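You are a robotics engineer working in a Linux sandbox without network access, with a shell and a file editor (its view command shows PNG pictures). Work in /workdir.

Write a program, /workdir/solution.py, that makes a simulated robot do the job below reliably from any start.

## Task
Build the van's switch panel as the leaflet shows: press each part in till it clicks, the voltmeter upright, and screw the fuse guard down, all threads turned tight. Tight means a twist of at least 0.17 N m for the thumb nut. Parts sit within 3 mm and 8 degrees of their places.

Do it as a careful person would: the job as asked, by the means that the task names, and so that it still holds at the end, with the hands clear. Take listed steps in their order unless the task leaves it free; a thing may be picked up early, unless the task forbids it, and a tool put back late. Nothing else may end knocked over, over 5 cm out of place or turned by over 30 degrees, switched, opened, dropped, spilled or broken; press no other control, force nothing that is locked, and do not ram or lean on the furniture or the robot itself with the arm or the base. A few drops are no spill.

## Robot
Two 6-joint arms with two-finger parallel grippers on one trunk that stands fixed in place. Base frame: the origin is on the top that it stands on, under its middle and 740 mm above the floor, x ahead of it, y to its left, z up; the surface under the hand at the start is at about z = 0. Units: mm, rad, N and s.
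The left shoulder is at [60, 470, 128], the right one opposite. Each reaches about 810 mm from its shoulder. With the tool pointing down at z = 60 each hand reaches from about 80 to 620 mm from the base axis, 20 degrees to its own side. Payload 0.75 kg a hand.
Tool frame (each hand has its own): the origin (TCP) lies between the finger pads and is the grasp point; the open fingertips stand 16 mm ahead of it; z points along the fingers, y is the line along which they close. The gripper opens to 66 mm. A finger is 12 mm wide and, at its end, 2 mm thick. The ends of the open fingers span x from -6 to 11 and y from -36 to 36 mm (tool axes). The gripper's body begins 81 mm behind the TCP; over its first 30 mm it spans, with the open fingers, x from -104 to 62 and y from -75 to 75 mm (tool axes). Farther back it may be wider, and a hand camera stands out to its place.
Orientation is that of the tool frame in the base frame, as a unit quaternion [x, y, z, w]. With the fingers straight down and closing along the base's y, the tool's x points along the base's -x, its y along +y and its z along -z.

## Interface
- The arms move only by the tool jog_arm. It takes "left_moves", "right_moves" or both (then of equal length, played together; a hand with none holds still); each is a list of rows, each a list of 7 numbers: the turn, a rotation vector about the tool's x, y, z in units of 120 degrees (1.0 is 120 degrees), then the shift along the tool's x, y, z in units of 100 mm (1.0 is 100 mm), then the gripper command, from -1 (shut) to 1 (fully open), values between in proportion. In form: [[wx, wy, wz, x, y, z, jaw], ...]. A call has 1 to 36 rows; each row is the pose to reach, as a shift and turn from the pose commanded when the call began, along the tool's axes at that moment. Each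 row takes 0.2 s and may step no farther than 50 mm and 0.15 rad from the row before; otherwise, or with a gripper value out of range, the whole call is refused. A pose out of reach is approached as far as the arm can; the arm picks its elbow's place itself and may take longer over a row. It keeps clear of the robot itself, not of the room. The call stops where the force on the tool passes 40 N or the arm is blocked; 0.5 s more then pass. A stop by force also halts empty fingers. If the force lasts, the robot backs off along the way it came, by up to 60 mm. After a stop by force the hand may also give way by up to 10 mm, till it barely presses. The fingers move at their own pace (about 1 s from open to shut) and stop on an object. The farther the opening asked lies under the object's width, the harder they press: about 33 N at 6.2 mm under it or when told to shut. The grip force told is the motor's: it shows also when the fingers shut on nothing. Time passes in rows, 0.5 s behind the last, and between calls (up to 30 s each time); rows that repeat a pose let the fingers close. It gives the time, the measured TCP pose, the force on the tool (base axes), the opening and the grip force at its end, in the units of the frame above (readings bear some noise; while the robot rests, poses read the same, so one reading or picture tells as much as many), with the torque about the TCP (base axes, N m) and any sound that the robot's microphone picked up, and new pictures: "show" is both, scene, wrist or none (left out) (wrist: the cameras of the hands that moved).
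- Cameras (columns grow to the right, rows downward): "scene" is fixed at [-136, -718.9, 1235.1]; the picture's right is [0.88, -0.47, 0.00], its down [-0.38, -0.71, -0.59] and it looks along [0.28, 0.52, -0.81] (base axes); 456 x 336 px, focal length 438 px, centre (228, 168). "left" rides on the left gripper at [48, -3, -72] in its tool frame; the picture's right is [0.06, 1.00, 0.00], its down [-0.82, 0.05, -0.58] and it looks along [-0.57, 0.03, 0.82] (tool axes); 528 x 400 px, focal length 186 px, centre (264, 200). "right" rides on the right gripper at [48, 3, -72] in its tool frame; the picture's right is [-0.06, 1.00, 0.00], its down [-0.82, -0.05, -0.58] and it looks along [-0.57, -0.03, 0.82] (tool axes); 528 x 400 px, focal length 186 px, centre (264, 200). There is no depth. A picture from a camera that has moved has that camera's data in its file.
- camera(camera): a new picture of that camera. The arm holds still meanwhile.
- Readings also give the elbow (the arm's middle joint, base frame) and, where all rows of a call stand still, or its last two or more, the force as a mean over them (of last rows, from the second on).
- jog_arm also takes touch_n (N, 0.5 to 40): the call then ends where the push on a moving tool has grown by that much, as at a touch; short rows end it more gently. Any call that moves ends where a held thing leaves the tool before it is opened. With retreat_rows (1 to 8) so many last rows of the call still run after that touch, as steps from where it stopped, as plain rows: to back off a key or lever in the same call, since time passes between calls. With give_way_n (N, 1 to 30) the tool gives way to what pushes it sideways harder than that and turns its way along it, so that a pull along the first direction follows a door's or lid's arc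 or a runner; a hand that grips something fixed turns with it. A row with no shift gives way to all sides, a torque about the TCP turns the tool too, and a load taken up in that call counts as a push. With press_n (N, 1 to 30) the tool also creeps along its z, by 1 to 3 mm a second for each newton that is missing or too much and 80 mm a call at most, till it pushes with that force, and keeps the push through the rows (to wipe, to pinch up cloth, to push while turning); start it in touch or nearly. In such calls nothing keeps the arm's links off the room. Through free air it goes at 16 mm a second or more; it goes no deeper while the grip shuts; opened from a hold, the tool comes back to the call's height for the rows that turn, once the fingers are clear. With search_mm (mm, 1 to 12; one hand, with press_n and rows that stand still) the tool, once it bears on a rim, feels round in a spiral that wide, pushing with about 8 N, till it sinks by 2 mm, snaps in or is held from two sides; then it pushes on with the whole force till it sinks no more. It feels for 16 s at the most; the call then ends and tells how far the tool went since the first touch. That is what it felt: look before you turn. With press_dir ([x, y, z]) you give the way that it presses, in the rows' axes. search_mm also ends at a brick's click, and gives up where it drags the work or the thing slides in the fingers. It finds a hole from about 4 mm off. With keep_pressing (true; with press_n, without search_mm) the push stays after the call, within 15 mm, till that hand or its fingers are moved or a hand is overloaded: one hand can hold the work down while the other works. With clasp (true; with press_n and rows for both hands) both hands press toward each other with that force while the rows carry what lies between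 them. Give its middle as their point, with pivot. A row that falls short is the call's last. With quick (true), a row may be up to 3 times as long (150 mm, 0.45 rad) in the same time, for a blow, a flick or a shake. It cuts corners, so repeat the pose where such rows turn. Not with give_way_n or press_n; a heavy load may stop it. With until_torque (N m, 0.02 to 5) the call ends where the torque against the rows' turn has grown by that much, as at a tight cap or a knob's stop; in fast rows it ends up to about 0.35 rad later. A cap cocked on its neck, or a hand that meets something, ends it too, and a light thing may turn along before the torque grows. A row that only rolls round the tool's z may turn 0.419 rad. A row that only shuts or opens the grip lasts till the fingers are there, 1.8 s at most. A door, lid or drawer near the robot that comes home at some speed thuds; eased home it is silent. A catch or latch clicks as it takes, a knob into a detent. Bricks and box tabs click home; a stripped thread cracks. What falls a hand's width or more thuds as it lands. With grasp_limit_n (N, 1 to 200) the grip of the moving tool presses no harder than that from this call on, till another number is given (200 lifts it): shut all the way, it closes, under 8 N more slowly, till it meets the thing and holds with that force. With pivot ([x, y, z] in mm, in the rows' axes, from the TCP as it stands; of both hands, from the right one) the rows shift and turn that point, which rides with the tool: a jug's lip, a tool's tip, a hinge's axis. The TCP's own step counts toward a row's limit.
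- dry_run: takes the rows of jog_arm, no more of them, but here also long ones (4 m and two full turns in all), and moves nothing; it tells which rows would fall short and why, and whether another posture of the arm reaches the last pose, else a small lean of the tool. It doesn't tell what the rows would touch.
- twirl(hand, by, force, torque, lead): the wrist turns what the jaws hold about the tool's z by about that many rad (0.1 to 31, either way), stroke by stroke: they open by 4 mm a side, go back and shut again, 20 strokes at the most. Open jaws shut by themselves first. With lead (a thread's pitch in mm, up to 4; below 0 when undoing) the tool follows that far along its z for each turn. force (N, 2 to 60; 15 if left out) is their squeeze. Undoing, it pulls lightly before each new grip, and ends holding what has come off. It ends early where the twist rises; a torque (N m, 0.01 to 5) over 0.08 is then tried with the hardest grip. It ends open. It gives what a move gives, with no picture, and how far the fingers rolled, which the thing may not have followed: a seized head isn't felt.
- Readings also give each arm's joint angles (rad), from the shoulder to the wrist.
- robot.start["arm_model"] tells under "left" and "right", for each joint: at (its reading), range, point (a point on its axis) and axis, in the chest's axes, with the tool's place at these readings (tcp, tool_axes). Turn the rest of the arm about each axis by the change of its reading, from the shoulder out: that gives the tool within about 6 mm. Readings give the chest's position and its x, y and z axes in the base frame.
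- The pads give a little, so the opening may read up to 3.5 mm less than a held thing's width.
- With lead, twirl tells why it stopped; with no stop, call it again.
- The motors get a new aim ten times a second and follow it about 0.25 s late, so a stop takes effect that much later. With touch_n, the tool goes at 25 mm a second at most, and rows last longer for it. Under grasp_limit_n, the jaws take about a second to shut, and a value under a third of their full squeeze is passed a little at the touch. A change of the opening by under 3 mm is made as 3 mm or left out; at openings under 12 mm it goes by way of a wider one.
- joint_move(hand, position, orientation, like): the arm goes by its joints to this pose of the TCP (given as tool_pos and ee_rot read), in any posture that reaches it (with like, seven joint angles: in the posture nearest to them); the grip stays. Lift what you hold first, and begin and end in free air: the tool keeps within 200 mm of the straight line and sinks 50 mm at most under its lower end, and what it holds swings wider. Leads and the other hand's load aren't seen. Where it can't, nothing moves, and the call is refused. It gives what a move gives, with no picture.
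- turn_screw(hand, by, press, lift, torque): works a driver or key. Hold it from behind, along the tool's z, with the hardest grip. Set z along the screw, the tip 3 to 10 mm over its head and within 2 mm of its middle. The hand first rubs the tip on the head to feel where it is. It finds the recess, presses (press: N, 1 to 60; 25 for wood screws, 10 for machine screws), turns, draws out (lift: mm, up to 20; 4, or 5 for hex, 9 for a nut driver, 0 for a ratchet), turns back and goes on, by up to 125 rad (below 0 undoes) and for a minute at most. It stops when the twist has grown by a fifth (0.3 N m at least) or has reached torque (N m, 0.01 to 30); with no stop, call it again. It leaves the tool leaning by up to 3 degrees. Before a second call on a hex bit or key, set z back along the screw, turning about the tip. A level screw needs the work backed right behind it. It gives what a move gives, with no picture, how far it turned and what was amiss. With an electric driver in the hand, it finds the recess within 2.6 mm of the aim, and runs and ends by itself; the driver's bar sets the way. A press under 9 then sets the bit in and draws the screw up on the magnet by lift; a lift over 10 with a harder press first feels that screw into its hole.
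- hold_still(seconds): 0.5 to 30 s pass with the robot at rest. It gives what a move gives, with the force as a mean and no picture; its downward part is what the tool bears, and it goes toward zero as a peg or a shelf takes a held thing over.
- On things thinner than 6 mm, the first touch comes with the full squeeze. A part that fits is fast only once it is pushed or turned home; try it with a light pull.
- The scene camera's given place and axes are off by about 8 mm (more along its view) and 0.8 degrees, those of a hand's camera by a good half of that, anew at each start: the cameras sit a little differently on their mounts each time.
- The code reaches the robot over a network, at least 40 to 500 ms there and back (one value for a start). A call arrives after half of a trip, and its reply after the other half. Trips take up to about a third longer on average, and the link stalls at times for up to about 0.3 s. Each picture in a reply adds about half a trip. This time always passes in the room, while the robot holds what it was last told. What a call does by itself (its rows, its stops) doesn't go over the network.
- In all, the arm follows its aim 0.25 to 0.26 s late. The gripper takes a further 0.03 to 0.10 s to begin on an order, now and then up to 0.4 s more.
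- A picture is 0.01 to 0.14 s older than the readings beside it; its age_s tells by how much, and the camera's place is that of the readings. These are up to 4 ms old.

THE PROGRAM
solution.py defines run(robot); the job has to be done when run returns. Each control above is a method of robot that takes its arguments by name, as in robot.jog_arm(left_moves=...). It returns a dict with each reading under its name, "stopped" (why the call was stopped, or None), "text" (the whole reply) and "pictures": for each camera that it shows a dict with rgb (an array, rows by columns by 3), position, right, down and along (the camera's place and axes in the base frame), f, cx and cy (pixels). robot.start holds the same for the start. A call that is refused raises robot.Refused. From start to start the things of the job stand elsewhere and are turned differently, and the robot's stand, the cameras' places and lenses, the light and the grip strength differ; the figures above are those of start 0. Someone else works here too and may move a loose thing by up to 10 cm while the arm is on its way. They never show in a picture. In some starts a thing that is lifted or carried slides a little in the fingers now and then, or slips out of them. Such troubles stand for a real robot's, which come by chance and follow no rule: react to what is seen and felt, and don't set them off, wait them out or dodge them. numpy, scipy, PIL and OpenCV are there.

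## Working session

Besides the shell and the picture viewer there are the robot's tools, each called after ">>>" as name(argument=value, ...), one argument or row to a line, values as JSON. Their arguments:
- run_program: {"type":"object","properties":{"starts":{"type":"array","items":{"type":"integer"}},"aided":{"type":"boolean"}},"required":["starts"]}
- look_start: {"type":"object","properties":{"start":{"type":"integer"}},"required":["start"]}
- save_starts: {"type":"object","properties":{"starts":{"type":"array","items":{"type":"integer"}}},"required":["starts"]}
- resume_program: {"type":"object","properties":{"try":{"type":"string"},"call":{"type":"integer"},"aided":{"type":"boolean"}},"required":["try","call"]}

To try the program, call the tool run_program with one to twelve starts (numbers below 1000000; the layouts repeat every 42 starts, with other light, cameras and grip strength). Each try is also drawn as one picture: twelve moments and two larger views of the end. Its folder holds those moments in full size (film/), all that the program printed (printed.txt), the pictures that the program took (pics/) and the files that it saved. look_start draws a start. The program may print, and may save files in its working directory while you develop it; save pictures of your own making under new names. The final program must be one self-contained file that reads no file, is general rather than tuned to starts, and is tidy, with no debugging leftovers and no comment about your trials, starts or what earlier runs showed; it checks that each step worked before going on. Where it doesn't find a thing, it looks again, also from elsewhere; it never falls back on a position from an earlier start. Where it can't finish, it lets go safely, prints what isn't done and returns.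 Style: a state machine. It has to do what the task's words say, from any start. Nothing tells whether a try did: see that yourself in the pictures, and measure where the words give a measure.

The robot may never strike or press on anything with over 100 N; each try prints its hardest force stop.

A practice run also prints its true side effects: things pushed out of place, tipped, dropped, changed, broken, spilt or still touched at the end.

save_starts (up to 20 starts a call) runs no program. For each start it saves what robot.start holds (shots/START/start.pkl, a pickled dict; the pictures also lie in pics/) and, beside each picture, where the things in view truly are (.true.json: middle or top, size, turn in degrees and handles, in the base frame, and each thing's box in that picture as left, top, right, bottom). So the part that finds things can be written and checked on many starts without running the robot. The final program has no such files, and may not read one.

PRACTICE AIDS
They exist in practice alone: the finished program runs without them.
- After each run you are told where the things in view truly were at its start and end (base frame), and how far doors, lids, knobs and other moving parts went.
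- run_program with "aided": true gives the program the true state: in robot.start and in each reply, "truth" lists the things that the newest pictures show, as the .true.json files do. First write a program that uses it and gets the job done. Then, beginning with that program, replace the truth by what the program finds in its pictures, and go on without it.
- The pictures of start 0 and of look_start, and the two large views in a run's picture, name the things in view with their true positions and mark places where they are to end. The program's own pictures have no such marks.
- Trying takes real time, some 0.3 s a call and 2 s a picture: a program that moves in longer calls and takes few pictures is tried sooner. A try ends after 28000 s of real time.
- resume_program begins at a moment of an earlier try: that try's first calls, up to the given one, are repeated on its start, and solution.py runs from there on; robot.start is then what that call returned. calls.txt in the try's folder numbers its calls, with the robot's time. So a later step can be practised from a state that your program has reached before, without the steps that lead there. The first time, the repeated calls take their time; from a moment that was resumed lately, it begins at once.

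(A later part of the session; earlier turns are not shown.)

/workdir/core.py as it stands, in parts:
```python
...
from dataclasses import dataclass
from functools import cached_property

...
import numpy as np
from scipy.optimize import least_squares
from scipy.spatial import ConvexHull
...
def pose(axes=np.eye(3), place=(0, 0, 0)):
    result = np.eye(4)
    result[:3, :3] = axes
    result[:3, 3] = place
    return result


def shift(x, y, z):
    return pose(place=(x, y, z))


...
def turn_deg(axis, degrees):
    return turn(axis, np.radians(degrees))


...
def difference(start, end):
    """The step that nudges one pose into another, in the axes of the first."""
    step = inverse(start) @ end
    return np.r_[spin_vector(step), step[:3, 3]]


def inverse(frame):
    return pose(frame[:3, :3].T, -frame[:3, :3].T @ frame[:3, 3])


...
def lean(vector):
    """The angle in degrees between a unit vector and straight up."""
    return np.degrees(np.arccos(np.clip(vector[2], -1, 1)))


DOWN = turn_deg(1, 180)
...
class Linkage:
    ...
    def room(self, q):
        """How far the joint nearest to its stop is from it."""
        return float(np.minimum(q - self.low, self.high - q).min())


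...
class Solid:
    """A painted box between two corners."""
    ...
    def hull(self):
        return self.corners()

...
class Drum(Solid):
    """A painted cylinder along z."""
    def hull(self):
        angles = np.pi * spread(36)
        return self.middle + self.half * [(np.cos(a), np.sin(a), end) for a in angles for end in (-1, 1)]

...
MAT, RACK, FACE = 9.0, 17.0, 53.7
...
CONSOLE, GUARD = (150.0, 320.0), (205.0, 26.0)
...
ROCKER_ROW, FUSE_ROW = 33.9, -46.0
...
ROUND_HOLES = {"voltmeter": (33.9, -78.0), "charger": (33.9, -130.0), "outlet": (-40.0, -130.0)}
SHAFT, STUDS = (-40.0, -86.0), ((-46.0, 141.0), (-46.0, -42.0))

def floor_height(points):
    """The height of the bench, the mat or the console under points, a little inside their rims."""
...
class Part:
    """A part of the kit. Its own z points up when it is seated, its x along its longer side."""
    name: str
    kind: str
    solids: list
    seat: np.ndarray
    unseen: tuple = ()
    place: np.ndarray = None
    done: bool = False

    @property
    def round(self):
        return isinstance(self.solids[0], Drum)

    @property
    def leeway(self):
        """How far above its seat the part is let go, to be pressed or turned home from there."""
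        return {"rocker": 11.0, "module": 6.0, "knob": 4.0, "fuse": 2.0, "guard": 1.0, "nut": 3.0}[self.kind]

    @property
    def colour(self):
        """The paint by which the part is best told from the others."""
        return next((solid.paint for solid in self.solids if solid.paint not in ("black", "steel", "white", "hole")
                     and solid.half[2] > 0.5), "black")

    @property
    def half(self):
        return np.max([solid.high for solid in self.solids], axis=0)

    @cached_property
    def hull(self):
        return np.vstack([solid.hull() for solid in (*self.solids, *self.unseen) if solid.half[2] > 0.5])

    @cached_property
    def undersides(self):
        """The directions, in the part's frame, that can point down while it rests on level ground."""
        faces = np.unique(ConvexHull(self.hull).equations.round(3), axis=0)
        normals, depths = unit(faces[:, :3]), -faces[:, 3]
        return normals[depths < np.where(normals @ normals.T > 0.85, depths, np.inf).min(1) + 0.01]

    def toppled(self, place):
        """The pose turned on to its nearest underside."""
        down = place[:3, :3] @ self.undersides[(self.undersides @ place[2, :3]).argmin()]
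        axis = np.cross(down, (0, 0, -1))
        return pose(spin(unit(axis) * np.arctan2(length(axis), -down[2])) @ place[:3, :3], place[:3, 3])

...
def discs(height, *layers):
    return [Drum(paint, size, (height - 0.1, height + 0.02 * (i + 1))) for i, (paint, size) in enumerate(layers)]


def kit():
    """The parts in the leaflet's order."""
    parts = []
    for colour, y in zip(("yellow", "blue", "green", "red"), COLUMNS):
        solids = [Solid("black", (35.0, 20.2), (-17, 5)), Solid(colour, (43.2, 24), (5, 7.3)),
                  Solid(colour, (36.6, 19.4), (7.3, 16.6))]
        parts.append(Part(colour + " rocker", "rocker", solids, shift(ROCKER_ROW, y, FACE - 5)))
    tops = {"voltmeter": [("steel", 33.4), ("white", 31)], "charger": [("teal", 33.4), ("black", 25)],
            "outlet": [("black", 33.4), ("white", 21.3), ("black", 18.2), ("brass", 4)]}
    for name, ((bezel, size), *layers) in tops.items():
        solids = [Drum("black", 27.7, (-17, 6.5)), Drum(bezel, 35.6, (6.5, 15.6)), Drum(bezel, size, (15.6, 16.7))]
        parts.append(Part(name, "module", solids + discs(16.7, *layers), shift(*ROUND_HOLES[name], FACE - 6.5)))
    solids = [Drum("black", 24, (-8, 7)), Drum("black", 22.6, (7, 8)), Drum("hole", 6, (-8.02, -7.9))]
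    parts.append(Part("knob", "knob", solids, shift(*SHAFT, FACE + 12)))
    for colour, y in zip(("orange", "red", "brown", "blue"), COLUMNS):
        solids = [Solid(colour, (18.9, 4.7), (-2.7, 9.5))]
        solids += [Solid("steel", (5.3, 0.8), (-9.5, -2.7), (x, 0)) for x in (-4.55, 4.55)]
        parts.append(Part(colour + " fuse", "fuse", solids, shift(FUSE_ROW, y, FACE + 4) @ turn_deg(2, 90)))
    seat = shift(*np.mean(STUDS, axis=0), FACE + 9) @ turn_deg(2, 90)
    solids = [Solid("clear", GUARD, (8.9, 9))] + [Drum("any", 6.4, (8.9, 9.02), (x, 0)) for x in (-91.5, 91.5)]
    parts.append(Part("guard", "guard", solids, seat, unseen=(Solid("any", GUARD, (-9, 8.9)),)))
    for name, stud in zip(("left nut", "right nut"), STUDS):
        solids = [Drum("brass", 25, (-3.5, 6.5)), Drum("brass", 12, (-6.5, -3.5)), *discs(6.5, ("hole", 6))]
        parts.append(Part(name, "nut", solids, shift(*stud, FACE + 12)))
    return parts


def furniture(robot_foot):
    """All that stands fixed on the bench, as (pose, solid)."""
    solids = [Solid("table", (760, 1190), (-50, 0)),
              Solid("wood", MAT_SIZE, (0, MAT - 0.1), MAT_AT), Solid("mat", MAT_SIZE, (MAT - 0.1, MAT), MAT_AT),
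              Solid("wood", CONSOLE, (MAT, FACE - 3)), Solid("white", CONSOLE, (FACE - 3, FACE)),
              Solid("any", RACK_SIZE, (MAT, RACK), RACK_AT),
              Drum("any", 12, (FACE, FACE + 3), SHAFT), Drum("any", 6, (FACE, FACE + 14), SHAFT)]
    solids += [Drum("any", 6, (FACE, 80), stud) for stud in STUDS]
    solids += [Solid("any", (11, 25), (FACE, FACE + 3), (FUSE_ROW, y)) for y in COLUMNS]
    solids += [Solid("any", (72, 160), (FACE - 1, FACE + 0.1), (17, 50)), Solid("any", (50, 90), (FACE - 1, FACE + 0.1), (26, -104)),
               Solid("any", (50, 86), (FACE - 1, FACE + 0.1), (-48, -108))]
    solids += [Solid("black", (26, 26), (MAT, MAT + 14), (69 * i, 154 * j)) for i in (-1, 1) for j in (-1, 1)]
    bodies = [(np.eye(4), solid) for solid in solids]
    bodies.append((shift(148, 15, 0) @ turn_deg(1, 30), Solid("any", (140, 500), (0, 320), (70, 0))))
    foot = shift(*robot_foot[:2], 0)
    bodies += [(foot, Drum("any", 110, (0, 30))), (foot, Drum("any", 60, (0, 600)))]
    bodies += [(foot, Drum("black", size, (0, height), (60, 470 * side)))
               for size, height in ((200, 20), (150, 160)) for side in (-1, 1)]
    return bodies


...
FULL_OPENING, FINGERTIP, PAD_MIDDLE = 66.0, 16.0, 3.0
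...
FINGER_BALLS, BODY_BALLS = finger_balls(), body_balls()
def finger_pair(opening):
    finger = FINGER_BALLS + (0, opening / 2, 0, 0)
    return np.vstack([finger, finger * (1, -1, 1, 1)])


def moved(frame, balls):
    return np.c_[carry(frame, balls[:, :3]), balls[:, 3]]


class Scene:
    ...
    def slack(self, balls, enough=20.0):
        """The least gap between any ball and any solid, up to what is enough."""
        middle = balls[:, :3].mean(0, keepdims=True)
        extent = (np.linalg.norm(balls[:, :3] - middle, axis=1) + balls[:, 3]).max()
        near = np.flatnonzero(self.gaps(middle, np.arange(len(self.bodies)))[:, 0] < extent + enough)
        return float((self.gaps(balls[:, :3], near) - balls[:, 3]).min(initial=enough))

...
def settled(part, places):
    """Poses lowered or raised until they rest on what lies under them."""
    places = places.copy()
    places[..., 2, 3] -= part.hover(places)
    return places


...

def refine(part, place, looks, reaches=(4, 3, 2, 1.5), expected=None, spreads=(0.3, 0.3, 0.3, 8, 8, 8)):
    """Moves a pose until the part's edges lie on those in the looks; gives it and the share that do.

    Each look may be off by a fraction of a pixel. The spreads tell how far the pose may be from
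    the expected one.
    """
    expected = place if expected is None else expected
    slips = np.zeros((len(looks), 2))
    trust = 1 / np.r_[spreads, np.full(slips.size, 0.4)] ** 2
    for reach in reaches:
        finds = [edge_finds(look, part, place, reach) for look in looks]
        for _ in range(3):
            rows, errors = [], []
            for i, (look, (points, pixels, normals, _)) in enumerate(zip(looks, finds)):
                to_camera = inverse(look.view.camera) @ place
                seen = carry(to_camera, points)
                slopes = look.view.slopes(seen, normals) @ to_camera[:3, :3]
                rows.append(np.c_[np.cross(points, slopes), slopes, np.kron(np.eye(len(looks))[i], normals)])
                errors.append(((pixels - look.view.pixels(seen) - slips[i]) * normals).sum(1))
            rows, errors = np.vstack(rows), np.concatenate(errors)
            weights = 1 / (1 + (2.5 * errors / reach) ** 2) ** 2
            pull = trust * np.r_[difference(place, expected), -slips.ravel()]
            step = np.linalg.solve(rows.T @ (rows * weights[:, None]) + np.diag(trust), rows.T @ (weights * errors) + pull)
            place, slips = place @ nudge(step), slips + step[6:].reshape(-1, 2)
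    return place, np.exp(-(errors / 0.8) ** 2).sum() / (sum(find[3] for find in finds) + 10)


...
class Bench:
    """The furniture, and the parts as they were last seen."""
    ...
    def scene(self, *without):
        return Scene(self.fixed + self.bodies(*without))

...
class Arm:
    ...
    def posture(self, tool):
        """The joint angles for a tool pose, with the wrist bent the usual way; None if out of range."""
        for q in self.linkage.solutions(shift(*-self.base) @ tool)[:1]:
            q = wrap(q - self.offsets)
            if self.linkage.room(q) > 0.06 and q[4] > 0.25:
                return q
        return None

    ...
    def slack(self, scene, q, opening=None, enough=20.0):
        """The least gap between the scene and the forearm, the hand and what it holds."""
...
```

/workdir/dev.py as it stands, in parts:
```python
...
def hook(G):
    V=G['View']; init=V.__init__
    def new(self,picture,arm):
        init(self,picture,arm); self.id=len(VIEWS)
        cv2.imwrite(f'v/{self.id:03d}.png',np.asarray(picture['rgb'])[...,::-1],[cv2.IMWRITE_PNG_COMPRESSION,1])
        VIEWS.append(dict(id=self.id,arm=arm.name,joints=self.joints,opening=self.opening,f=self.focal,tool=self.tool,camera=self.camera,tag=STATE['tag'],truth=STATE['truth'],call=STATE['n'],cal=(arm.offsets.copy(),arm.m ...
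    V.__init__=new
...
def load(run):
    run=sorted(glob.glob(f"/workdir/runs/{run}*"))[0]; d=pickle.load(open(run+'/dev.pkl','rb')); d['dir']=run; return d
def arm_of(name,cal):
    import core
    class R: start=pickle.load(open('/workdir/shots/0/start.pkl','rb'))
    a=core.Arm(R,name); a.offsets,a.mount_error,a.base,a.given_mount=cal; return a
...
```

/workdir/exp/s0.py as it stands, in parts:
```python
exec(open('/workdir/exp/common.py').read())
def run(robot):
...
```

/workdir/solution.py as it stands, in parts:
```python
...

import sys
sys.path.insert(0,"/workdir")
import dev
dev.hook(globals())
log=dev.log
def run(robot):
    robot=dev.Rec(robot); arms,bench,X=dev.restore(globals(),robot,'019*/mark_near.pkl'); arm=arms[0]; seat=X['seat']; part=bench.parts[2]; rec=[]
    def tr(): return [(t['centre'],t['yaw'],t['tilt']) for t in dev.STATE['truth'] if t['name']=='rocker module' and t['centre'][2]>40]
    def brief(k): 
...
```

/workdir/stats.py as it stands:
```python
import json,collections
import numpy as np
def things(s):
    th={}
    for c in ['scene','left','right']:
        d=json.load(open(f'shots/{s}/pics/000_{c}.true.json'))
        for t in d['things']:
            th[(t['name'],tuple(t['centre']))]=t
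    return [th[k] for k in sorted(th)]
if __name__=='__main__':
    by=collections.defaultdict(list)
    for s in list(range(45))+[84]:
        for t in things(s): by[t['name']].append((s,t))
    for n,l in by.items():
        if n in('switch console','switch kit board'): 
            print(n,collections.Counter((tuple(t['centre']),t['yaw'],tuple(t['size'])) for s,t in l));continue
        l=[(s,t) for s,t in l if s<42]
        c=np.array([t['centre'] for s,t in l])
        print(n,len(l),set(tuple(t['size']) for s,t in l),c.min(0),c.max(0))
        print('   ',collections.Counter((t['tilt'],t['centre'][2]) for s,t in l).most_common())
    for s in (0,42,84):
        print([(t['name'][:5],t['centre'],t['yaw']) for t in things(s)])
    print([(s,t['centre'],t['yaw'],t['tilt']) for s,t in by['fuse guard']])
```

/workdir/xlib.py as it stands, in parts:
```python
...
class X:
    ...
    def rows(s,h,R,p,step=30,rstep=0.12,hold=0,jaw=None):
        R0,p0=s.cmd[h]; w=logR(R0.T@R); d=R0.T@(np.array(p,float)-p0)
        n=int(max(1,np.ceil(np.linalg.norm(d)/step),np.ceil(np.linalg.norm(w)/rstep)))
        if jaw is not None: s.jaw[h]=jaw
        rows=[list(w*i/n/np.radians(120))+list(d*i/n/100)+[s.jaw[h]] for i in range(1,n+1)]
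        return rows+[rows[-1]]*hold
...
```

```bash
cd /workdir; cp -r src src_v1; cat > build.py <<'E'
import glob,sys,re
raw=''.join(open(f).read() for f in sorted(glob.glob('/workdir/src/*.py'))).rstrip()+'\n'
clean=re.sub(r'(?m)^ *#dev .*\n','',raw); devsrc=re.sub(r'(?m)^( *)#dev ',r'\1',raw)
open('/workdir/core.py','w').write(clean)
if len(sys.argv)>1 and sys.argv[1]=='final': open('/workdir/solution.py','w').write(clean)
elif len(sys.argv)>1:
    open('/workdir/solution.py','w').write(devsrc+'\n\nimport sys\nsys.path.insert(0,"/workdir")\nimport dev\nlog=dev.log\ndev.hook(globals())\n'+open('/workdir/exp/'+sys.argv[1]+'.py').read())
E
python3 - <<'E'
import re
def sub(path,old,new,count=1):
    s=open(path).read(); assert old in s,(path,old); open(path,'w').write(s.replace(old,new,count))
p='/workdir/src/b_kit.py'
sub(p,'SHAFT, STUDS = (-40.0, -86.0), ((-46.0, 141.0), (-46.0, -42.0))','''SHAFT, SHAFT_TOP = (-40.0, -85.0), FACE + 13
STUDS, STUD_TOP = ((-46.0, 140.0), (-46.0, -41.0)), FACE + 25.5''')
sub(p,'''    seat: np.ndarray
    unseen: tuple = ()
    place: np.ndarray = None
    done: bool = False
''','''    seat: np.ndarray
    entry: float
    leeway: float
    unseen: tuple = ()
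    place: np.ndarray = None
    dial: float = None
    done: bool = False
''')
sub(p,'''    """A part of the kit. Its own z points up when it is seated, its x along its longer side."""''','''    """A part of the kit. Its own z points up when it is seated, its x along its longer side.

    It meets the console at the height "entry" above its seat, and the fingers bring it down to
    "leeway" above it. The voltmeter's "dial" is the angle from its x to the top of its scale.
    """''')
sub(p,'''    @property
    def leeway(self):
        """How far above its seat the part is let go, to be pressed or turned home from there."""
        return {"rocker": 11.0, "module": 6.0, "knob": 4.0, "fuse": 2.0, "guard": 1.0, "nut": 3.0}[self.kind]

''','')
sub(p,'''    @cached_property
    def undersides(self):''','''    @cached_property
    def balls(self):
        """Balls without thickness all over the part's hull."""
        points = np.vstack([self.hull * (t, 1, 1) for t in np.linspace(1, 0, int(self.half[0] / 20) + 1)])
        return np.c_[points, np.zeros(len(points))]

    @cached_property
    def undersides(self):''')
sub(p,'shift(ROCKER_ROW, y, FACE - 5)))','shift(ROCKER_ROW, y, FACE - 5), 22, 11))')
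sub(p,'''        parts.append(Part(name, "module", solids + discs(16.7, *layers), shift(*ROUND_HOLES[name], FACE - 6.5)))''','''        seat = shift(*ROUND_HOLES[name], FACE - 6.5)
        parts.append(Part(name, "module", solids + discs(16.7, *layers), seat, 23.5, 6))''')
sub(p,'shift(*SHAFT, FACE + 12)))','shift(*SHAFT, FACE + 10), 11, 4))')
sub(p,'''        parts.append(Part(colour + " fuse", "fuse", solids, shift(FUSE_ROW, y, FACE + 4) @ turn_deg(2, 90)))''','''        seat = shift(FUSE_ROW, y, FACE + 2.7) @ turn_deg(2, 90)
        parts.append(Part(colour + " fuse", "fuse", solids, seat, 6.8, 3))''')
sub(p,'for x in (-91.5, 91.5)]','for x in (-90.5, 90.5)]')
sub(p,'solids, seat, unseen=(Solid("any", GUARD, (-9, 8.9)),)))','solids, seat, STUD_TOP - FACE, 1, (Solid("any", GUARD, (-9, 8.9)),)))')
sub(p,'shift(*stud, FACE + 12)))','shift(*stud, FACE + 24.5), STUD_TOP - FACE - 18, 0))')
sub(p,'Drum("any", 12, (FACE, FACE + 3), SHAFT), Drum("any", 6, (FACE, FACE + 14), SHAFT)]','Drum("any", 12, (FACE, FACE + 1.5), SHAFT), Drum("any", 6, (FACE, SHAFT_TOP), SHAFT)]')
sub(p,'Drum("any", 6, (FACE, 80), stud)','Drum("any", 6, (FACE, STUD_TOP), stud)')
sub(p,'(FACE, FACE + 3), (FUSE_ROW, y))','(FACE, FACE + 3.3), (FUSE_ROW, y))')

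p='/workdir/src/e_find.py'
sub(p,'''def refine(part, place, looks, reaches=(4, 3, 2, 1.5), expected=None, spreads=(0.3, 0.3, 0.3, 8, 8, 8)):
    """Moves a pose until the part's edges lie on those in the looks; gives it and the share that do.

    Each look may be off by a fraction of a pixel. The spreads tell how far the pose may be from
    the expected one.
    """
    expected = place if expected is None else expected
    slips = np.zeros((len(looks), 2))
    trust = 1 / np.r_[spreads, np.full(slips.size, 0.4)] ** 2
''','''def refine(part, place, looks, reaches=(4, 3, 2, 1.5), spreads=(0.3, 0.3, 0.3, 8, 8, 8), frame=None):
    """Moves a pose until the part's edges lie on those in the looks; gives it and the share that do.

    Each look may be off by a fraction of a pixel. The spreads tell how far the part may turn
    about a frame's axes and shift along them.
    """
    expected, slips = place, np.zeros((len(looks), 2))
    pivot = np.eye(4) if frame is None else inverse(place) @ frame
    axes, lever = pivot[:3, :3].T, np.cross(np.eye(3), pivot[:3, 3]).T
    weighted = np.block([[axes, 0 * axes], [axes @ lever, axes]]) / np.array(spreads)[:, None]
    trust = block_diag(weighted.T @ weighted, np.eye(slips.size) / 0.4 ** 2)
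''')
sub(p,'''            pull = trust * np.r_[difference(place, expected), -slips.ravel()]
            step = np.linalg.solve(rows.T @ (rows * weights[:, None]) + np.diag(trust), rows.T @ (weights * errors) + pull)''','''            pull = trust @ np.r_[difference(place, expected), -slips.ravel()]
            step = np.linalg.solve(rows.T @ (rows * weights[:, None]) + trust, rows.T @ (weights * errors) + pull)''')
sub('/workdir/src/a_base.py','from scipy.optimize import least_squares','from scipy.linalg import block_diag\nfrom scipy.optimize import least_squares')
E
grep -n "dial\|needle" *.py | head -20; ls *.py
```

```text
core.py:1532:    def seats(self, dial=None):
core.py:1535:            return [] if dial is None else [seat @ turn_deg(2, -dial)]
core.py:1538:    def best_seat(self, arm, grasp, dial=None):
core.py:1542:        key = (arm, grasp, dial if dial is None else round(dial))
core.py:1546:                                                            for seat in self.seats(dial)], key=lambda way: way[0])
core.py:1549:    def picks(self, place, dial=None):
core.py:1550:        """Each way to pick the part up from a pose: (effort, arm, grasp, alike pose, dial)."""
core.py:1555:                    yield cost + 3 * abs(alike[2, 0]), arm, grasp, alike, None if dial is None else dial - angle
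core.py:1557:    def direct(self, place, dial=None):
core.py:1559:        ways = [(pick[0] + 1.5 * self.best_seat(pick[1], pick[2], pick[4])[0], pick) for pick in self.picks(place, dial)]
dev.py:36:    st=dict(arms={a.name:{k:v for k,v in vars(a).items() if k not in('robot','linkage','reply','sightings')} for a in arms},parts=[{k:v for k,v in vars(p).items() if k in('place','done','dial','seat')} for p in bench.parts],foot=bench.foot,start=STATE['start'],extra=extra,truth=STATE['truth'])
solution.py:1532:    def seats(self, dial=None):
solution.py:1535:            return [] if dial is None else [seat @ turn_deg(2, -dial)]
solution.py:1538:    def best_seat(self, arm, grasp, dial=None):
solution.py:1542:        key = (arm, grasp, dial if dial is None else round(dial))
solution.py:1546:                                                            for seat in self.seats(dial)], key=lambda way: way[0])
solution.py:1549:    def picks(self, place, dial=None):
solution.py:1550:        """Each way to pick the part up from a pose: (effort, arm, grasp, alike pose, dial)."""
solution.py:1555:                    yield cost + 3 * abs(alike[2, 0]), arm, grasp, alike, None if dial is None else dial - angle
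solution.py:1557:    def direct(self, place, dial=None):
build.py
cal1.py
cal2.py
cal3.py
con.py
core.py
crop.py
dev.py
ds.py
fing.py
geo1.py
geo2.py
kin.py
lag.py
meas.py
plot.py
sheet.py
solution.py
stats.py
t1.py
t10.py
t11.py
t12.py
t13.py
t14.py
t2.py
t20.py
t3.py
t4.py
t5.py
t6.py
t7.py
t8.py
t9.py
vs.py
xlib.py
```

```bash
cd /workdir; cat > src/h_plan.py <<'E'
# ----------------------------------------------------------------------------------------------
# Choosing grasps
# ----------------------------------------------------------------------------------------------

APPROACH, LIFT, FINGER_ROOM = 32.0, 30.0, 10.0
REST_SPOTS = ([(-112, y) for y in range(-240, 241, 60)] + [(-195, y) for y in (-120, -40, 40, 120)]
              + [(x, y) for x in (-50, 40) for y in (-290, -225, 225, 290)])
REGRASP_EFFORT = 3.0


@dataclass(eq=False)
class Grasp:
    """The tool's pose in a part's frame, and the part's width between the fingers."""
    tool: np.ndarray
    width: float

    @property
    def tilt(self):
        return lean(-self.tool[:3, 2])


def grasp_at(point, depth, tilt, width, middle=PAD_MIDDLE):
    """The grasp along a part's x that has a point of it on the fingers' middle line, behind their tips."""
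    tool = shift(*point) @ turn_deg(0, tilt) @ turn_deg(2, 90) @ DOWN
    return Grasp(tool @ shift(-middle, 0, depth - FINGERTIP), width)


def grasps_of(part):
    if part.kind == "guard":
        return [Grasp(shift(-32, 0, -5) @ turn_deg(1, tilt) @ DOWN @ shift(0, 0, -FINGERTIP), GUARD[1])
                for tilt in (0, -12, 12, -24, 24)]
    grasps = []
    for tilt in range(-165, 181, 15):
        sine, cosine = np.sin(np.radians(tilt)), np.cos(np.radians(tilt))
        if part.kind == "rocker":
            grasps.append(grasp_at((0, 0, 6.2), 7, tilt, 43.2))
        elif part.kind == "fuse":
            aside = np.sign(sine) * (1.9 - 5 * abs(cosine)) * (abs(sine) > 0.3)
            grasps.append(grasp_at((0, aside, 4.4 - 2.4 * cosine), 0, tilt, 18.9))
        elif part.kind == "module" and abs(tilt) < 120:
            grasps.append(grasp_at((0, 0, 11.5), 6, tilt, 35.6))
        elif part.kind == "module":
            grasps.append(grasp_at((0, 0, -9), 5, tilt, 27.7))
        elif part.kind == "knob":
            grasps.append(grasp_at((0, 0, 0), 4, tilt, 24))
        else:
            grasps.append(grasp_at((0, 0, 1.5), 5, tilt, 25, PAD_MIDDLE if tilt else 0))
    return grasps


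def alike_turns(part, place):
    """The turns about its own axis, in degrees, that leave a part's shape as it is."""
    if not part.round:
        return 0, 180
    return np.degrees(np.arctan2(-place[2, 0], place[2, 1])) + np.arange(0, 360, 15)


def effort(arm, scene, tool, opening, gap):
    """How awkward it is to have the open hand at a pose and to come and go; infinite if it cannot be."""
    if tool[2, 2] > -0.5:
        return np.inf
    postures = []
    for place in (tool, tool @ shift(0, 0, -APPROACH), shift(0, 0, LIFT) @ tool):
        postures.append(arm.posture(place))
        if postures[-1] is None or abs(postures[-1] - postures[0]).max() > 0.6:
            return np.inf
    fingers = scene.slack(moved(tool, finger_pair(opening)), 6)
    if fingers < gap or scene.slack(moved(tool, BODY_BALLS), 4) < 3 or arm.slack(scene, postures[1], opening, 4) < 3:
        return np.inf
    q = postures[0]
    return ((lean(-tool[:3, 2]) / 45) ** 2 + max(0, 0.5 - arm.linkage.room(q)) * 3 + max(0, 0.7 - q[4]) * 2
            + max(0, -0.3 - q[2]) + max(0, gap + 2 - fingers) / 3)


def easiest(ways):
    """Of tuples that begin with an effort, the one with the least; None if none can be done."""
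    return min((way for way in ways if np.isfinite(way[0])), key=lambda way: way[0], default=None)


class Planner:
    """Finds the ways to take one part to its seat: at once, or by putting it down in a better pose."""

    def __init__(self, arms, bench, part):
        self.arms, self.part = arms, part
        self.scene = bench.scene(part)
        self.grasps = grasps_of(part)
        self.gap = -0.2 if part.kind == "fuse" else 0.8
        self.steepest = {"nut": 5, "module": 22, "knob": 22}.get(part.kind, 62)
        self.seat_way, self.rest_way, self.outlook = map(cache, (self.seat_way, self.rest_way, self.outlook))

    def effort(self, arm, grasp, place):
        return effort(arm, self.scene, place @ grasp.tool, grasp.width + FINGER_ROOM, self.gap)

    def seat_way(self, arm, grasp, dial):
        """(effort, pose) of the best way round in which to hold the part to its seat, or None."""
        part = self.part
        turns = () if grasp.tilt > self.steepest else alike_turns(part, part.seat) if dial is None else (-dial,)
        return easiest((1.5 * self.effort(arm, grasp, shift(0, 0, part.leeway) @ seat), seat)
                       for seat in (part.seat @ turn_deg(2, angle) for angle in turns))

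    def resting(self, spot, yaw, tilt):
        return settled(self.part, shift(*spot, 30) @ turn_deg(2, yaw) @ turn_deg(0, tilt))

    def outlook(self, spot, yaw, tilt):
        """The effort that remains once the part rests in a pose; infinite if there is no room for it."""
        place = self.resting(spot, yaw, tilt)
        balls = moved(shift(0, 0, 3) @ place, self.part.balls)
        if self.scene.slack(balls, 3) < 2.9 or np.ptp(floor_height(balls[:, :3] + (0, 0, 100))) > 0:
            return np.inf
        way = self.direct(self.picks(place, None))
        return REGRASP_EFFORT + (way[0] if way else 12 + abs(tilt) / 30 + abs(spot[1]) / 100)

    def rest_way(self, arm, grasp):
        """(effort, pose) of the best place in which to let go of the part for another grasp, or None."""
        part, ways = self.part, []
        tilts = (90, -90) if part.kind == "fuse" or grasp.tilt > 110 else (0,)
        for spot, yaw, tilt in itertools.product(REST_SPOTS, range(0, 360, 30), tilts):
            for askew in (0,) if part.kind == "guard" else (0, 6, -6, 12, -12):
                place = self.resting(spot, yaw, tilt + askew)
                cost = self.effort(arm, grasp, place) + abs(askew) / 12
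                if np.isfinite(cost):
                    ways.append((cost + self.outlook(spot, yaw % 180 * (not part.round) if tilt == 0 else yaw, tilt), place))
                    break
        return easiest(ways)

    def picks(self, place, dial):
        """Each way to pick the part up from a pose: (effort, arm, grasp, alike pose, dial)."""
        picks = []
        for angle in alike_turns(self.part, place):
            alike = place @ turn_deg(2, angle)
            for arm, grasp in itertools.product(self.arms, self.grasps):
                cost = self.effort(arm, grasp, alike) + 3 * abs((alike @ grasp.tool)[2, 1]) * self.part.round
                if np.isfinite(cost):
                    picks.append((cost, arm, grasp, alike, None if dial is None else dial - angle))
        return picks

    def direct(self, picks):
        """The best of some picks after which the part can go straight to its seat, or None."""
        return easiest((cost + way[0], arm, grasp, alike, dial) for cost, arm, grasp, alike, dial in picks
                       if (way := self.seat_way(arm, grasp, dial)))

    def pick(self, whim):
        """The pick to begin with, or None. A whim shuffles picks that differ by less than it in effort."""
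        chance = np.random.default_rng(round(100 * whim))
        picks = [(cost + whim * chance.random(), *pick) for cost, *pick in self.picks(self.part.place, self.part.dial)]
        best = self.direct(picks)
        for cost, arm, grasp, alike, dial in sorted(picks, key=lambda pick: pick[0]):
            if best and best[0] < cost + REGRASP_EFFORT + 1.5:
                break
            if way := self.rest_way(arm, grasp):
                best = easiest([(cost + way[0], arm, grasp, alike, dial)] + [best] * bool(best))
        return best


E
sed -i 's/from functools import cached_property/from functools import cache, cached_property/' src/a_base.py; python3 build.py
cat > t21.py <<'E'
import dev,pickle,numpy as np,time,sys,collections
from core import *
from stats import things
d=dev.load('020'); rng=np.random.default_rng(1)
def arms_for(cy):
    out=[]
    for n in('left','right'):
        a=dev.arm_of(n,(np.zeros(6),np.zeros(6),np.array([-340.,-cy,0]),d['views'][0]['cal'][3])); a.offsets=np.radians(rng.normal(size=6)*[1,.5,.5,2,2,2]); out.append(a)
    return out
NM={'rocker module':'rocker','blade fuse':'fuse','voltmeter':'voltmeter','charging module':'charger','outlet module':'outlet','dimmer knob':'knob','thumb nut':'nut','fuse guard':'guard'}
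def bench_of(s):
    T=things(s); cy=[t for t in T if t['name']=='switch console'][0]['centre'][1]; b=Bench(np.array([-340,-cy,0.])); used=[]
    for t in T:
        k=NM.get(t['name'])
        if not k: continue
        ps=[p for p in b.parts if p.place is None and k in(p.kind,p.name)]
        if not ps: continue
        p=ps[0]; c=np.array(t['centre'])-(340,cy,0)
        P=shift(*c)@turn_deg(2,t['yaw']+90*(k=='rocker'))@turn_deg(0,t['tilt']*(rng.choice([-1,1]) if k!='guard' else 0)); p.place=settled(p,P)
    return b,arms_for(cy),cy
if __name__=='__main__':
  for s in eval(sys.argv[1]):
    b,arms,cy=bench_of(s); out=[]
    for p in b.parts:
        if p.place is None: continue
        t=time.time(); txt=f'{p.name[:5]}{p.kind[0]}({lean(p.place[:3,2]):.0f})'
        if p.name=='voltmeter' and lean(p.place[:3,2])<20: p.dial=rng.uniform(0,360)
        for step in range(4):
            pl=Planner(arms,b,p); r=pl.pick(0)
            if r is None: txt+=f' NOPICK{p.place[:3,3].round()}'; break
            c,arm,g,al,dial=r; w=pl.seat_way(arm,g,dial); w2=pl.rest_way(arm,g) if not w or w[0]>4.5 else None
            txt+=f' {arm.name[0]}{g.tilt:.0f}/{lean(-(al@g.tool)[:3,2]):.0f}'
            if w and (not w2 or w[0]<w2[0]): txt+=f'>{c:.1f}'; break
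            p.place=settled(p,p.toppled(w2[1])); txt+=f'@{p.place[0,3]:.0f},{p.place[1,3]:.0f}'
        p.place=p.seat; p.done=True
        if step or 'NOPICK' in txt or c>4: out.append(txt+f' {time.time()-t:.0f}s')
    print(s,cy,' | '.join(out),flush=True)
E
export OMP_NUM_THREADS=1; (timeout 560 python3 t21.py "range(0,7)" > o1.txt 2>&1 &); timeout 560 python3 t21.py "range(7,14)" > o2.txt 2>&1; sleep 20; cat o1.txt o2.txt
```

```text
0 -20.0 yellor(108) l120/12@-50,225 l30/55>2.2 7s | chargm(80) r120/40@-112,0 l120/40@-112,0 l120/40@-112,0 l120/40@-112,0 97s | red ff(90) NOPICK[-20. 343.  11.] 0s | brownf(90) l90/0@-112,60 r45/45>3.2 10s | left n(50) r30/22@-112,0 l0/0>0.0 7s
1 -20.0 yellor(82) l120/38@-112,240 l45/40>2.3 4s | greenr(84) l135/51@-112,240 l30/55>2.3 2s | knobk(90) r60/30@-112,-180 r0/0>0.0 28s | red ff(90) l105/15@-112,120 l45/45>3.2 9s | brownf(90) l90/0@-112,0 l45/45>3.2 5s | blue f(90) l90/0@-112,0 l45/45>3.2 11s | left n(0) r0/0@-112,0 l0/0>0.0 5s | rightn(49) r60/11@-112,-180 r0/0>0.0 6s
7 -20.0 blue r(84) l60/24@-112,120 l0/0>0.0 1s | orangf(90) NOPICK[-163.  423.    2.] 0s | red ff(90) l105/15@-112,120 l45/45>3.2 6s | blue f(90) l90/0@-112,60 r45/45>3.2 10s | left n(22) r0/22@-112,0 l0/0>0.0 4s
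8 -20.0 blue r(80) l120/40@-50,225 l45/40>2.3 4s | red rr(84) l60/24@-112,180 l15/15>0.3 5s | chargm(81) r60/21@-112,-180 r0/0>0.0 6s | orangf(111) l105/6@-112,180 l45/45>3.2 13s | blue f(90) NOPICK[ 21. 373.  11.] 0s | left n(40) NOPICK[-159. -417.   12.] 0s
9 -20.0 red ff(90) l60/30>5.1 4s | blue f(90) l105/15@-112,120 l45/45>3.2 8s | left n(0) r0/0@-112,0 l0/0>0.0 4s
10 -70.0 greenr(84) r120/36@40,-290 r45/40>2.3 8s | orangf(90) NOPICK[-167.   94.    2.] 0s | blue f(90) l90/0@-112,60 r45/45>3.2 9s | left n(0) r0/0@-112,60 l0/0>0.0 5s | rightn(90) NOPICK[ 142. -280.   12.] 1s
11 -20.0 blue r(84) l120/36@-112,240 l30/55>2.2 5s | red rr(84) l45/39@-112,0 r0/0>0.0 5s | voltmm(81) r60/21@-112,-120 r0/0>0.0 5s | knobk(90) r60/30@-112,-180 r0/0>0.0 6s | left n(49) l30/19@-112,0 l0/0>0.0 7s
12 -20.0 greenr(84) NOPICK[ 51. 321.  21.] 0s | red ff(90) l90/0@-112,60 r45/45>3.2 9s | left n(0) r0/0@-112,0 l0/0>0.0 5s
13 -20.0 blue r(84) l120/36@-112,240 l45/40>2.3 2s | red rr(84) l60/24@-112,0 r0/0>0.0 6s | voltmm(81) r60/21@-112,-60 r0/0>0.0 6s | orangf(90) l60/30>4.3 0s | red ff(90) l105/15@-112,120 l45/45>3.2 7s | brownf(90) l90/0@-112,0 l45/45>3.2 8s | left n(0) r0/0@-112,0 l0/0>0.0 5s
```

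```bash
cd /workdir; python3 - <<'E'
def sub(path,old,new,count=1):
    s=open(path).read(); assert old in s,(path,old); open(path,'w').write(s.replace(old,new,count))
p='/workdir/src/h_plan.py'
s=open(p).read()
a=s.index('@dataclass(eq=False)\nclass Grasp'); b=s.index('def alike_turns')
s=s[:a]+'''@dataclass(eq=False)
class Grasp:
    """The tool's pose in a part's frame, the part's width between the fingers, and their room around it."""
    tool: np.ndarray
    width: float
    room: float = FINGER_ROOM

    @property
    def tilt(self):
        return lean(-self.tool[:3, 2])


def grasp_at(frame, depth, width, middle=PAD_MIDDLE):
    """The grasp along a frame's x, from its z, with its origin so deep behind the fingertips."""
    return Grasp(frame @ turn_deg(2, 90) @ DOWN @ shift(-middle, 0, depth - FINGERTIP), width)


def grasps_of(part):
    """Grasps across the guard, and along the x of other parts, so that these can be tipped upright."""
    if part.kind == "guard":
        return [grasp_at(shift(-32, 0, 0) @ turn_deg(2, -90) @ turn_deg(0, tilt), 5, GUARD[1])
                for tilt in (0, -12, 12, -24, 24)]
    grasps = []
    for tilt in np.arange(180, -180, -15 if part.round else -7.5):
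        tilted = turn_deg(0, tilt)
        sine, cosine = tilted[2, 1:3]
        if part.kind == "rocker":
            grasps.append(grasp_at(shift(0, 0, 6.2) @ tilted, 7, 43.2))
        elif part.kind == "fuse":
            aside = np.sign(sine) * (1.9 - 5 * abs(cosine)) * (abs(sine) > 0.3)
            grasps.append(grasp_at(shift(0, aside, 4.4 - 2.4 * cosine) @ tilted, 0, 18.9))
        elif part.kind == "module" and abs(tilt) < 120:
            grasps.append(grasp_at(shift(0, 0, 11.5) @ tilted, 6, 35.6))
        elif part.kind == "module":
            grasps.append(grasp_at(shift(0, 0, -9) @ tilted, 5, 27.7))
        elif part.kind == "knob":
            grasps.append(grasp_at(tilted, 4, 24))
        else:
            grasps.append(grasp_at(shift(0, 0, 1.5) @ tilted, 5, 25, PAD_MIDDLE if tilt else 0))
    return grasps


def makeshift_grasps(part):
    """For a part in a tight spot: the usual grasps with less room and depth, and grasps the other way."""
    less = shift(0, 0, 0 if part.kind == "fuse" else -2.5)
    grasps = [Grasp(grasp.tool @ less, grasp.width, FINGER_ROOM / 2) for grasp in grasps_of(part)]
    if part.kind == "guard":
        return grasps + [grasp_at(shift(x, 0, 0) @ turn_deg(2, -90), 3, GUARD[1]) for x in (-55, 0, 32, 55)]
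    depth = {"fuse": 1.9, "nut": 2}.get(part.kind, 4)
    for tilt in range(0, 360, 15):
        grasps.append(grasp_at(turn_deg(1, 90) @ turn_deg(0, tilt), depth, 2 * part.half[2]))
        if not part.round:
            grasps.append(grasp_at(shift(0, 0, 6) @ turn_deg(2, 90) @ turn_deg(0, tilt), depth, 2 * part.half[1]))
    return grasps


'''+s[b:]
a=s.index('class Planner')
s=s[:a]+'''class Planner:
    """Finds the ways to take one part to its seat: at once, or by putting it down in a better pose."""

    def __init__(self, arms, bench, part):
        self.arms, self.part = arms, part
        self.scene = bench.scene(part)
        self.grasps = grasps_of(part)
        self.gap = -0.2 if part.kind == "fuse" else 0.8
        self.steepest = {"nut": 5, "module": 22, "knob": 22}.get(part.kind, 62)
        self.seat_way, self.rest_way, self.outlook = map(cache, (self.seat_way, self.rest_way, self.outlook))

    def effort(self, arm, grasp, place):
        return effort(arm, self.scene, place @ grasp.tool, grasp.width + grasp.room, self.gap)

    def seat_way(self, arm, grasp, dial):
        """(effort, pose) of the best way round in which to hold the part to its seat, or None."""
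        part = self.part
        turns = () if grasp.tilt > self.steepest else alike_turns(part, part.seat) if dial is None else (-dial,)
        return easiest((1.5 * self.effort(arm, grasp, shift(0, 0, part.leeway) @ seat), seat)
                       for seat in (part.seat @ turn_deg(2, angle) for angle in turns))

    def outlook(self, spot, yaw, tilt):
        """The effort that remains once the part rests in a pose; infinite if there is no room for it."""
        place = settled(self.part, shift(*spot, 30) @ turn_deg(2, yaw) @ turn_deg(0, tilt))
        balls = moved(shift(0, 0, 3) @ place, self.part.balls)
        if self.scene.slack(balls, 3) < 2.9 or np.ptp(floor_height(balls[:, :3] + (0, 0, 100))) > 0:
            return np.inf
        picks = self.picks(self.grasps, place, None)
        way = self.direct(picks) or easiest((8 + cost + grasp.tilt / 10 + abs(spot[1]) / 100,)
                                            for cost, _, grasp, _, _ in picks)
        return REGRASP_EFFORT + way[0] if way else np.inf

    def rests(self, arm, grasp, tilt):
        """The ways to let go of the part so that it comes to rest with some tilt: (effort, pose)."""
        part = self.part
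        tipped = [(abs(askew) / 12, settled(part, shift(-112, 0, 30) @ turn_deg(0, tilt + askew)))
                  for askew in ((0,) if part.kind == "guard" else (0, 6, -6, 12, -12))]
        for spot, yaw in itertools.product(REST_SPOTS, range(0, 360, 30)):
            stand = shift(*spot, floor_height(np.r_[spot, 100]) - MAT) @ turn_deg(2, yaw) @ shift(112, 0, 0)
            for cost, place in tipped:
                cost += self.effort(arm, grasp, stand @ place)
                if np.isfinite(cost):
                    alike_yaw = 0 if part.round and tilt == 0 else (yaw + 180 * (tilt < 0)) % (360 if tilt else 180)
                    yield cost + self.outlook(spot, alike_yaw, abs(tilt)), stand @ place
                    break

    def rest_way(self, arm, grasp):
        """(effort, pose) of the best place in which to let go of the part for another grasp, or None."""
        standing = self.part.kind != "fuse" and easiest(self.rests(arm, grasp, 0))
        if standing or self.part.kind == "guard":
            return standing
        return easiest(way for tilt in (90, -90) for way in self.rests(arm, grasp, tilt))

    def picks(self, grasps, place, dial):
        """Each way to pick the part up from a pose: (effort, arm, grasp, alike pose, dial)."""
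        picks = []
        for angle in alike_turns(self.part, place):
            alike = place @ turn_deg(2, angle)
            for grasp in grasps:
                tool = alike @ grasp.tool
                if tool[2, 2] < -0.5 and abs(tool[2, 1]) < (0.3 if self.part.round else 0.8):
                    picks += [(self.effort(arm, grasp, alike) + 3 * abs(tool[2, 1]), arm, grasp, alike,
                               None if dial is None else dial - angle) for arm in self.arms]
        return [pick for pick in picks if np.isfinite(pick[0])]

    def direct(self, picks):
        """The best of some picks after which the part can go straight to its seat, or None."""
        return easiest((cost + way[0], arm, grasp, alike, dial) for cost, arm, grasp, alike, dial in picks
                       if (way := self.seat_way(arm, grasp, dial)))

    def pick(self, whim):
        """The pick to begin with, or None. A whim shuffles picks that differ by less than it in effort."""
        chance, part = np.random.default_rng(round(100 * whim)), self.part
        for grasps in (self.grasps, makeshift_grasps(part)):
            picks = [(cost + whim * chance.random(), *pick) for cost, *pick in self.picks(grasps, part.place, part.dial)]
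            best = self.direct(picks)
            for cost, arm, grasp, alike, dial in sorted(picks, key=lambda pick: pick[0] + pick[2].tilt / 30):
                if best and best[0] < cost + REGRASP_EFFORT + (3 if part.kind == "fuse" else 1.5):
                    break
                if way := self.rest_way(arm, grasp):
                    best = easiest([(cost + way[0], arm, grasp, alike, dial)] + [best] * bool(best))
            if best:
                return best
        return None


'''
open(p,'w').write(s)
E
python3 build.py
export OMP_NUM_THREADS=1; (timeout 560 python3 t21.py "range(0,21)" > o1.txt 2>&1 &); timeout 560 python3 t21.py "range(21,42)" > o2.txt 2>&1; sleep 15; cat o1.txt o2.txt | sed 's/ left n(0) r0.0@[-0-9,]* l0.0>[0-9.]* [0-9]*s//' | cut -c1-330
```

```text
0 -20.0 chargm(80) r105/29@-112,0 r45/35@-112,-240 r0/0>0.0 18s | red ff(90) NOPICK[-20. 343.  11.] 0s | brownf(90) l90/0@-112,0 l37/53>3.0 10s | left n(50) r15/36@-112,0 l0/0>0.0 6s
1 -20.0 yellor(82) l97/16@-112,180 l37/48>2.2 9s | greenr(84) l90/6@-112,0 l37/48>2.2 10s | knobk(90) r60/30@-112,-180 r0/0>0.0 15s | red ff(90) l105/15@-112,120 l37/53>3.0 7s | brownf(90) l90/0@-112,0 l37/53>3.0 8s | blue f(90) l90/0@-112,0 l37/53>3.0 12s | | rightn(49) r60/11@-112,-180 r0/0>0.0 15s
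2 -20.0
3 -20.0 yellor(84) l90/6@-112,0 l37/48>2.2 8s | red rr(84) l90/6@-112,0 l37/48>2.2 7s | voltmm(81) r45/36@-112,-180 r0/0>0.0 5s | orangf(117) NOPICK[-159.   76.    6.] 0s | red ff(121) l120/1@-112,180 l37/53>3.0 8s |
4 30.0 blue r(84) l83/2@-112,-60 l37/48>2.2 6s | greenr(84) l53/31@-112,-60 l0/0>0.0 9s | orangf(117) NOPICK[-150.  436.   11.] 0s | red ff(180) l142/37@40,290 l37/53>3.0 5s |
5 -20.0 blue r(84) l60/24@-112,0 l0/0>0.0 11s | greenr(84) l52/32@-112,0 l8/8>0.1 8s | voltmm(81) r60/21@-112,-180 r0/0>0.0 10s |
6 -20.0 blue r(84) l90/6@-112,0 l37/48>2.2 10s | voltmm(81) r60/21@-112,-120 r0/0>0.0 5s | outlem(81) r45/36@-112,-180 r0/0>0.0 4s | red ff(90) l90/0@-112,0 l37/53>3.0 8s |
7 -20.0 blue r(84) r90/6@-112,-240 r37/48>2.2 13s | greenr(84) l45/39@-112,120 l8/8>0.1 3s | red rr(84) l90/6@-112,0 l37/48>2.2 7s | orangf(90) NOPICK[-163.  423.    2.] 0s | red ff(90) l105/15@-112,120 l37/53>3.0 7s | left n(22) r0/22@-112,0 l0/0>0.0 4s
8 -20.0 blue r(80) l97/18@-195,-40 r37/48>2.2 6s | red rr(84) l90/6@-112,240 l37/48>2.2 11s | chargm(81) r60/21@-112,-180 r0/0>0.0 5s | orangf(111) l90/21@-112,180 l37/53>3.0 8s | blue f(90) NOPICK[ 21. 373.  11.] 0s | left n(40) r0/40@-112,0 l0/0>0.0 4s
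9 -20.0 blue r(84) l90/6@-112,120 l37/48>2.2 6s |
10 -70.0 greenr(84) r90/6@-195,-40 r37/48>2.2 15s | orangf(90) r90/0@-112,-60 r37/53>3.0 15s | | rightn(90) r90/0@-112,0 r45/45@-112,-240 r0/0>0.0 35s
11 -20.0 voltmm(81) r105/24@-112,0 l45/35@-112,0 r0/0>0.0 13s | knobk(90) r60/30@-112,-180 r0/0>0.0 14s | left n(49) l30/19@-112,0 l0/0>0.0 4s
12 -20.0 blue r(84) l90/6@-195,-40 r37/48>2.2 9s | greenr(84) l90/6@-195,-40 r37/48>2.2 6s | red ff(90) l90/0@-112,0 r37/53>3.0 7s | brownf(90) l105/15@-112,120 l37/53>3.0 8s |
13 -20.0 blue r(84) l90/6@-112,180 l37/48>2.2 5s | voltmm(81) r45/36@-112,-240 r0/0>0.0 4s | orangf(90) r52/38>5.2 0s | red ff(90) l112/23@-112,180 l37/53>3.0 7s | brownf(90) l90/0@-112,0 l37/53>3.0 8s | blue f(90) l97/8@-112,120 l37/53>3.0 7s |
14 -20.0 yellor(108) l52/56>4.3 0s | greenr(84) l82/2@-112,0 r30/55>2.2 4s | red ff(90) l90/0@-112,0 l37/53>3.0 7s | brownf(90) l90/0@-112,0 l37/53>3.0 8s |
Traceback (most recent call last):
  File "/workdir/t21.py", line 23, in <module>
    b,arms,cy=bench_of(s); out=[]
              ~~~~~~~~^^^
  File "/workdir/t21.py", line 12, in bench_of
    T=things(s); cy=[t for t in T if t['name']=='switch console'][0]['centre'][1]; b=Bench(np.array([-340,-cy,0.])); used=[]
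                    ~~~~~~~~~~~~~~~~~~~~~~~~~~~~~~~~~~~~~~~~~~~~~^^^
IndexError: list index out of range
21 -20.0 yellor(84) l97/14@-112,180 l37/48>2.2 11s | blue r(84) l112/28@-112,240 l37/48>2.2 14s | red rr(84) l90/6@-112,60 l30/55>2.2 9s | voltmm(81) r45/36@-112,-240 r0/0>0.0 6s | chargm(80) r60/24@-112,-180 r0/0>0.0 16s | orangf(90) l90/0@-112,180 l37/53>3.0 5s |
22 30.0 yellor(84) l90/6@-195,40 l30/55>2.2 9s | greenr(84) r90/6@-195,-120 r37/48>2.2 17s | red rr(84) l90/6@-112,60 l30/55>2.2 7s | orangf(90) l142/52@40,290 l37/53>3.0 4s | red ff(90) l90/0@-112,60 l37/53>3.0 7s |
23 -20.0 red rr(84) l90/6@-112,60 l30/55>2.2 8s | orangf(115) l105/10@-112,120 l37/53>3.0 7s | red ff(117) l90/27@-112,180 l37/53>3.0 5s | brownf(180) l142/37@40,290 l37/53>3.0 5s | blue f(90) l90/0@-112,0 l37/53>3.0 12s |
24 -20.0 blue r(84) l105/21@-195,-40 r37/48>2.2 6s | greenr(84) l82/2@-112,240 l30/55>2.2 9s | left n(25) r45/22@-112,60 l0/0>0.0 5s
25 -70.0 yellor(84) l97/14@-112,180 l30/55>2.2 6s | blue r(84) r97/14@-112,-120 r37/48>2.2 9s | greenr(84) l90/6@-112,180 l37/48>2.2 5s | voltmm(81) r60/21@-112,-240 r0/0>0.0 12s | orangf(90) NOPICK[-161.  412.    2.] 0s | left n(24) r0/24@-112,60 l0/0>0.0 4s
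26 -20.0 voltmm(81) r45/36@-112,-240 r0/0>0.0 5s | blue f(90) l90/0@-112,0 l37/53>3.0 8s |
27 -20.0 blue r(84) r90/6@-112,-180 r37/48>2.2 15s | red rr(84) l90/6@-112,0 r30/55>2.2 8s | chargm(81) r45/36@-112,-240 r0/0>0.0 5s | outlem(81) r45/36@-112,-240 r0/0>0.0 5s | brownf(90) l90/0@-112,0 l37/53>3.0 11s | left n(25) r0/25@-112,0 l0/0>0.0 4s
28 -70.0 blue r(84) l97/14@-112,240 l37/48>2.2 7s | greenr(84) l90/6@-112,240 l37/48>2.2 5s | red rr(84) l90/6@-112,60 l37/48>2.2 9s | orangf(90) l90/0@-112,60 l37/53>3.0 7s | red ff(90) l90/0@-112,180 l37/53>3.0 5s | blue f(90) NOPICK[143. 239.   2.] 0s |
29 -70.0 blue r(84) l90/16@40,290 l37/48>2.2 10s | greenr(84) l90/6@-112,240 l37/48>2.2 7s | red rr(84) l90/6@-112,180 l37/48>2.2 11s | voltmm(80) r60/20@-112,-180 r0/0>0.0 13s | orangf(90) r90/0@-112,-120 r37/53>3.0 16s | brownf(90) l90/0@-112,60 l37/53>3.0 10s | blue f(90) l90/0@-112,60 r37/53>3.0 11s |
30 30.0 greenr(84) l90/6@-112,-60 l37/48>2.2 13s | outlem(81) r60/21@-112,-180 r0/0>0.0 5s | orangf(90) l90/0@-112,0 l37/53>3.0 10s | brownf(90) l90/0@-112,0 l37/53>3.0 8s | | rightn(90) r60/30@-112,-180 r0/0>0.0 17s
31 30.0 red rr(84) l90/6@-112,60 l30/55>2.2 6s |
32 -20.0 red rr(84) l90/6@-112,120 l37/48>2.2 7s | orangf(90) NOPICK[-164.  363.    2.] 0s | blue f(90) l90/0@-112,0 l37/53>3.0 9s |
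```

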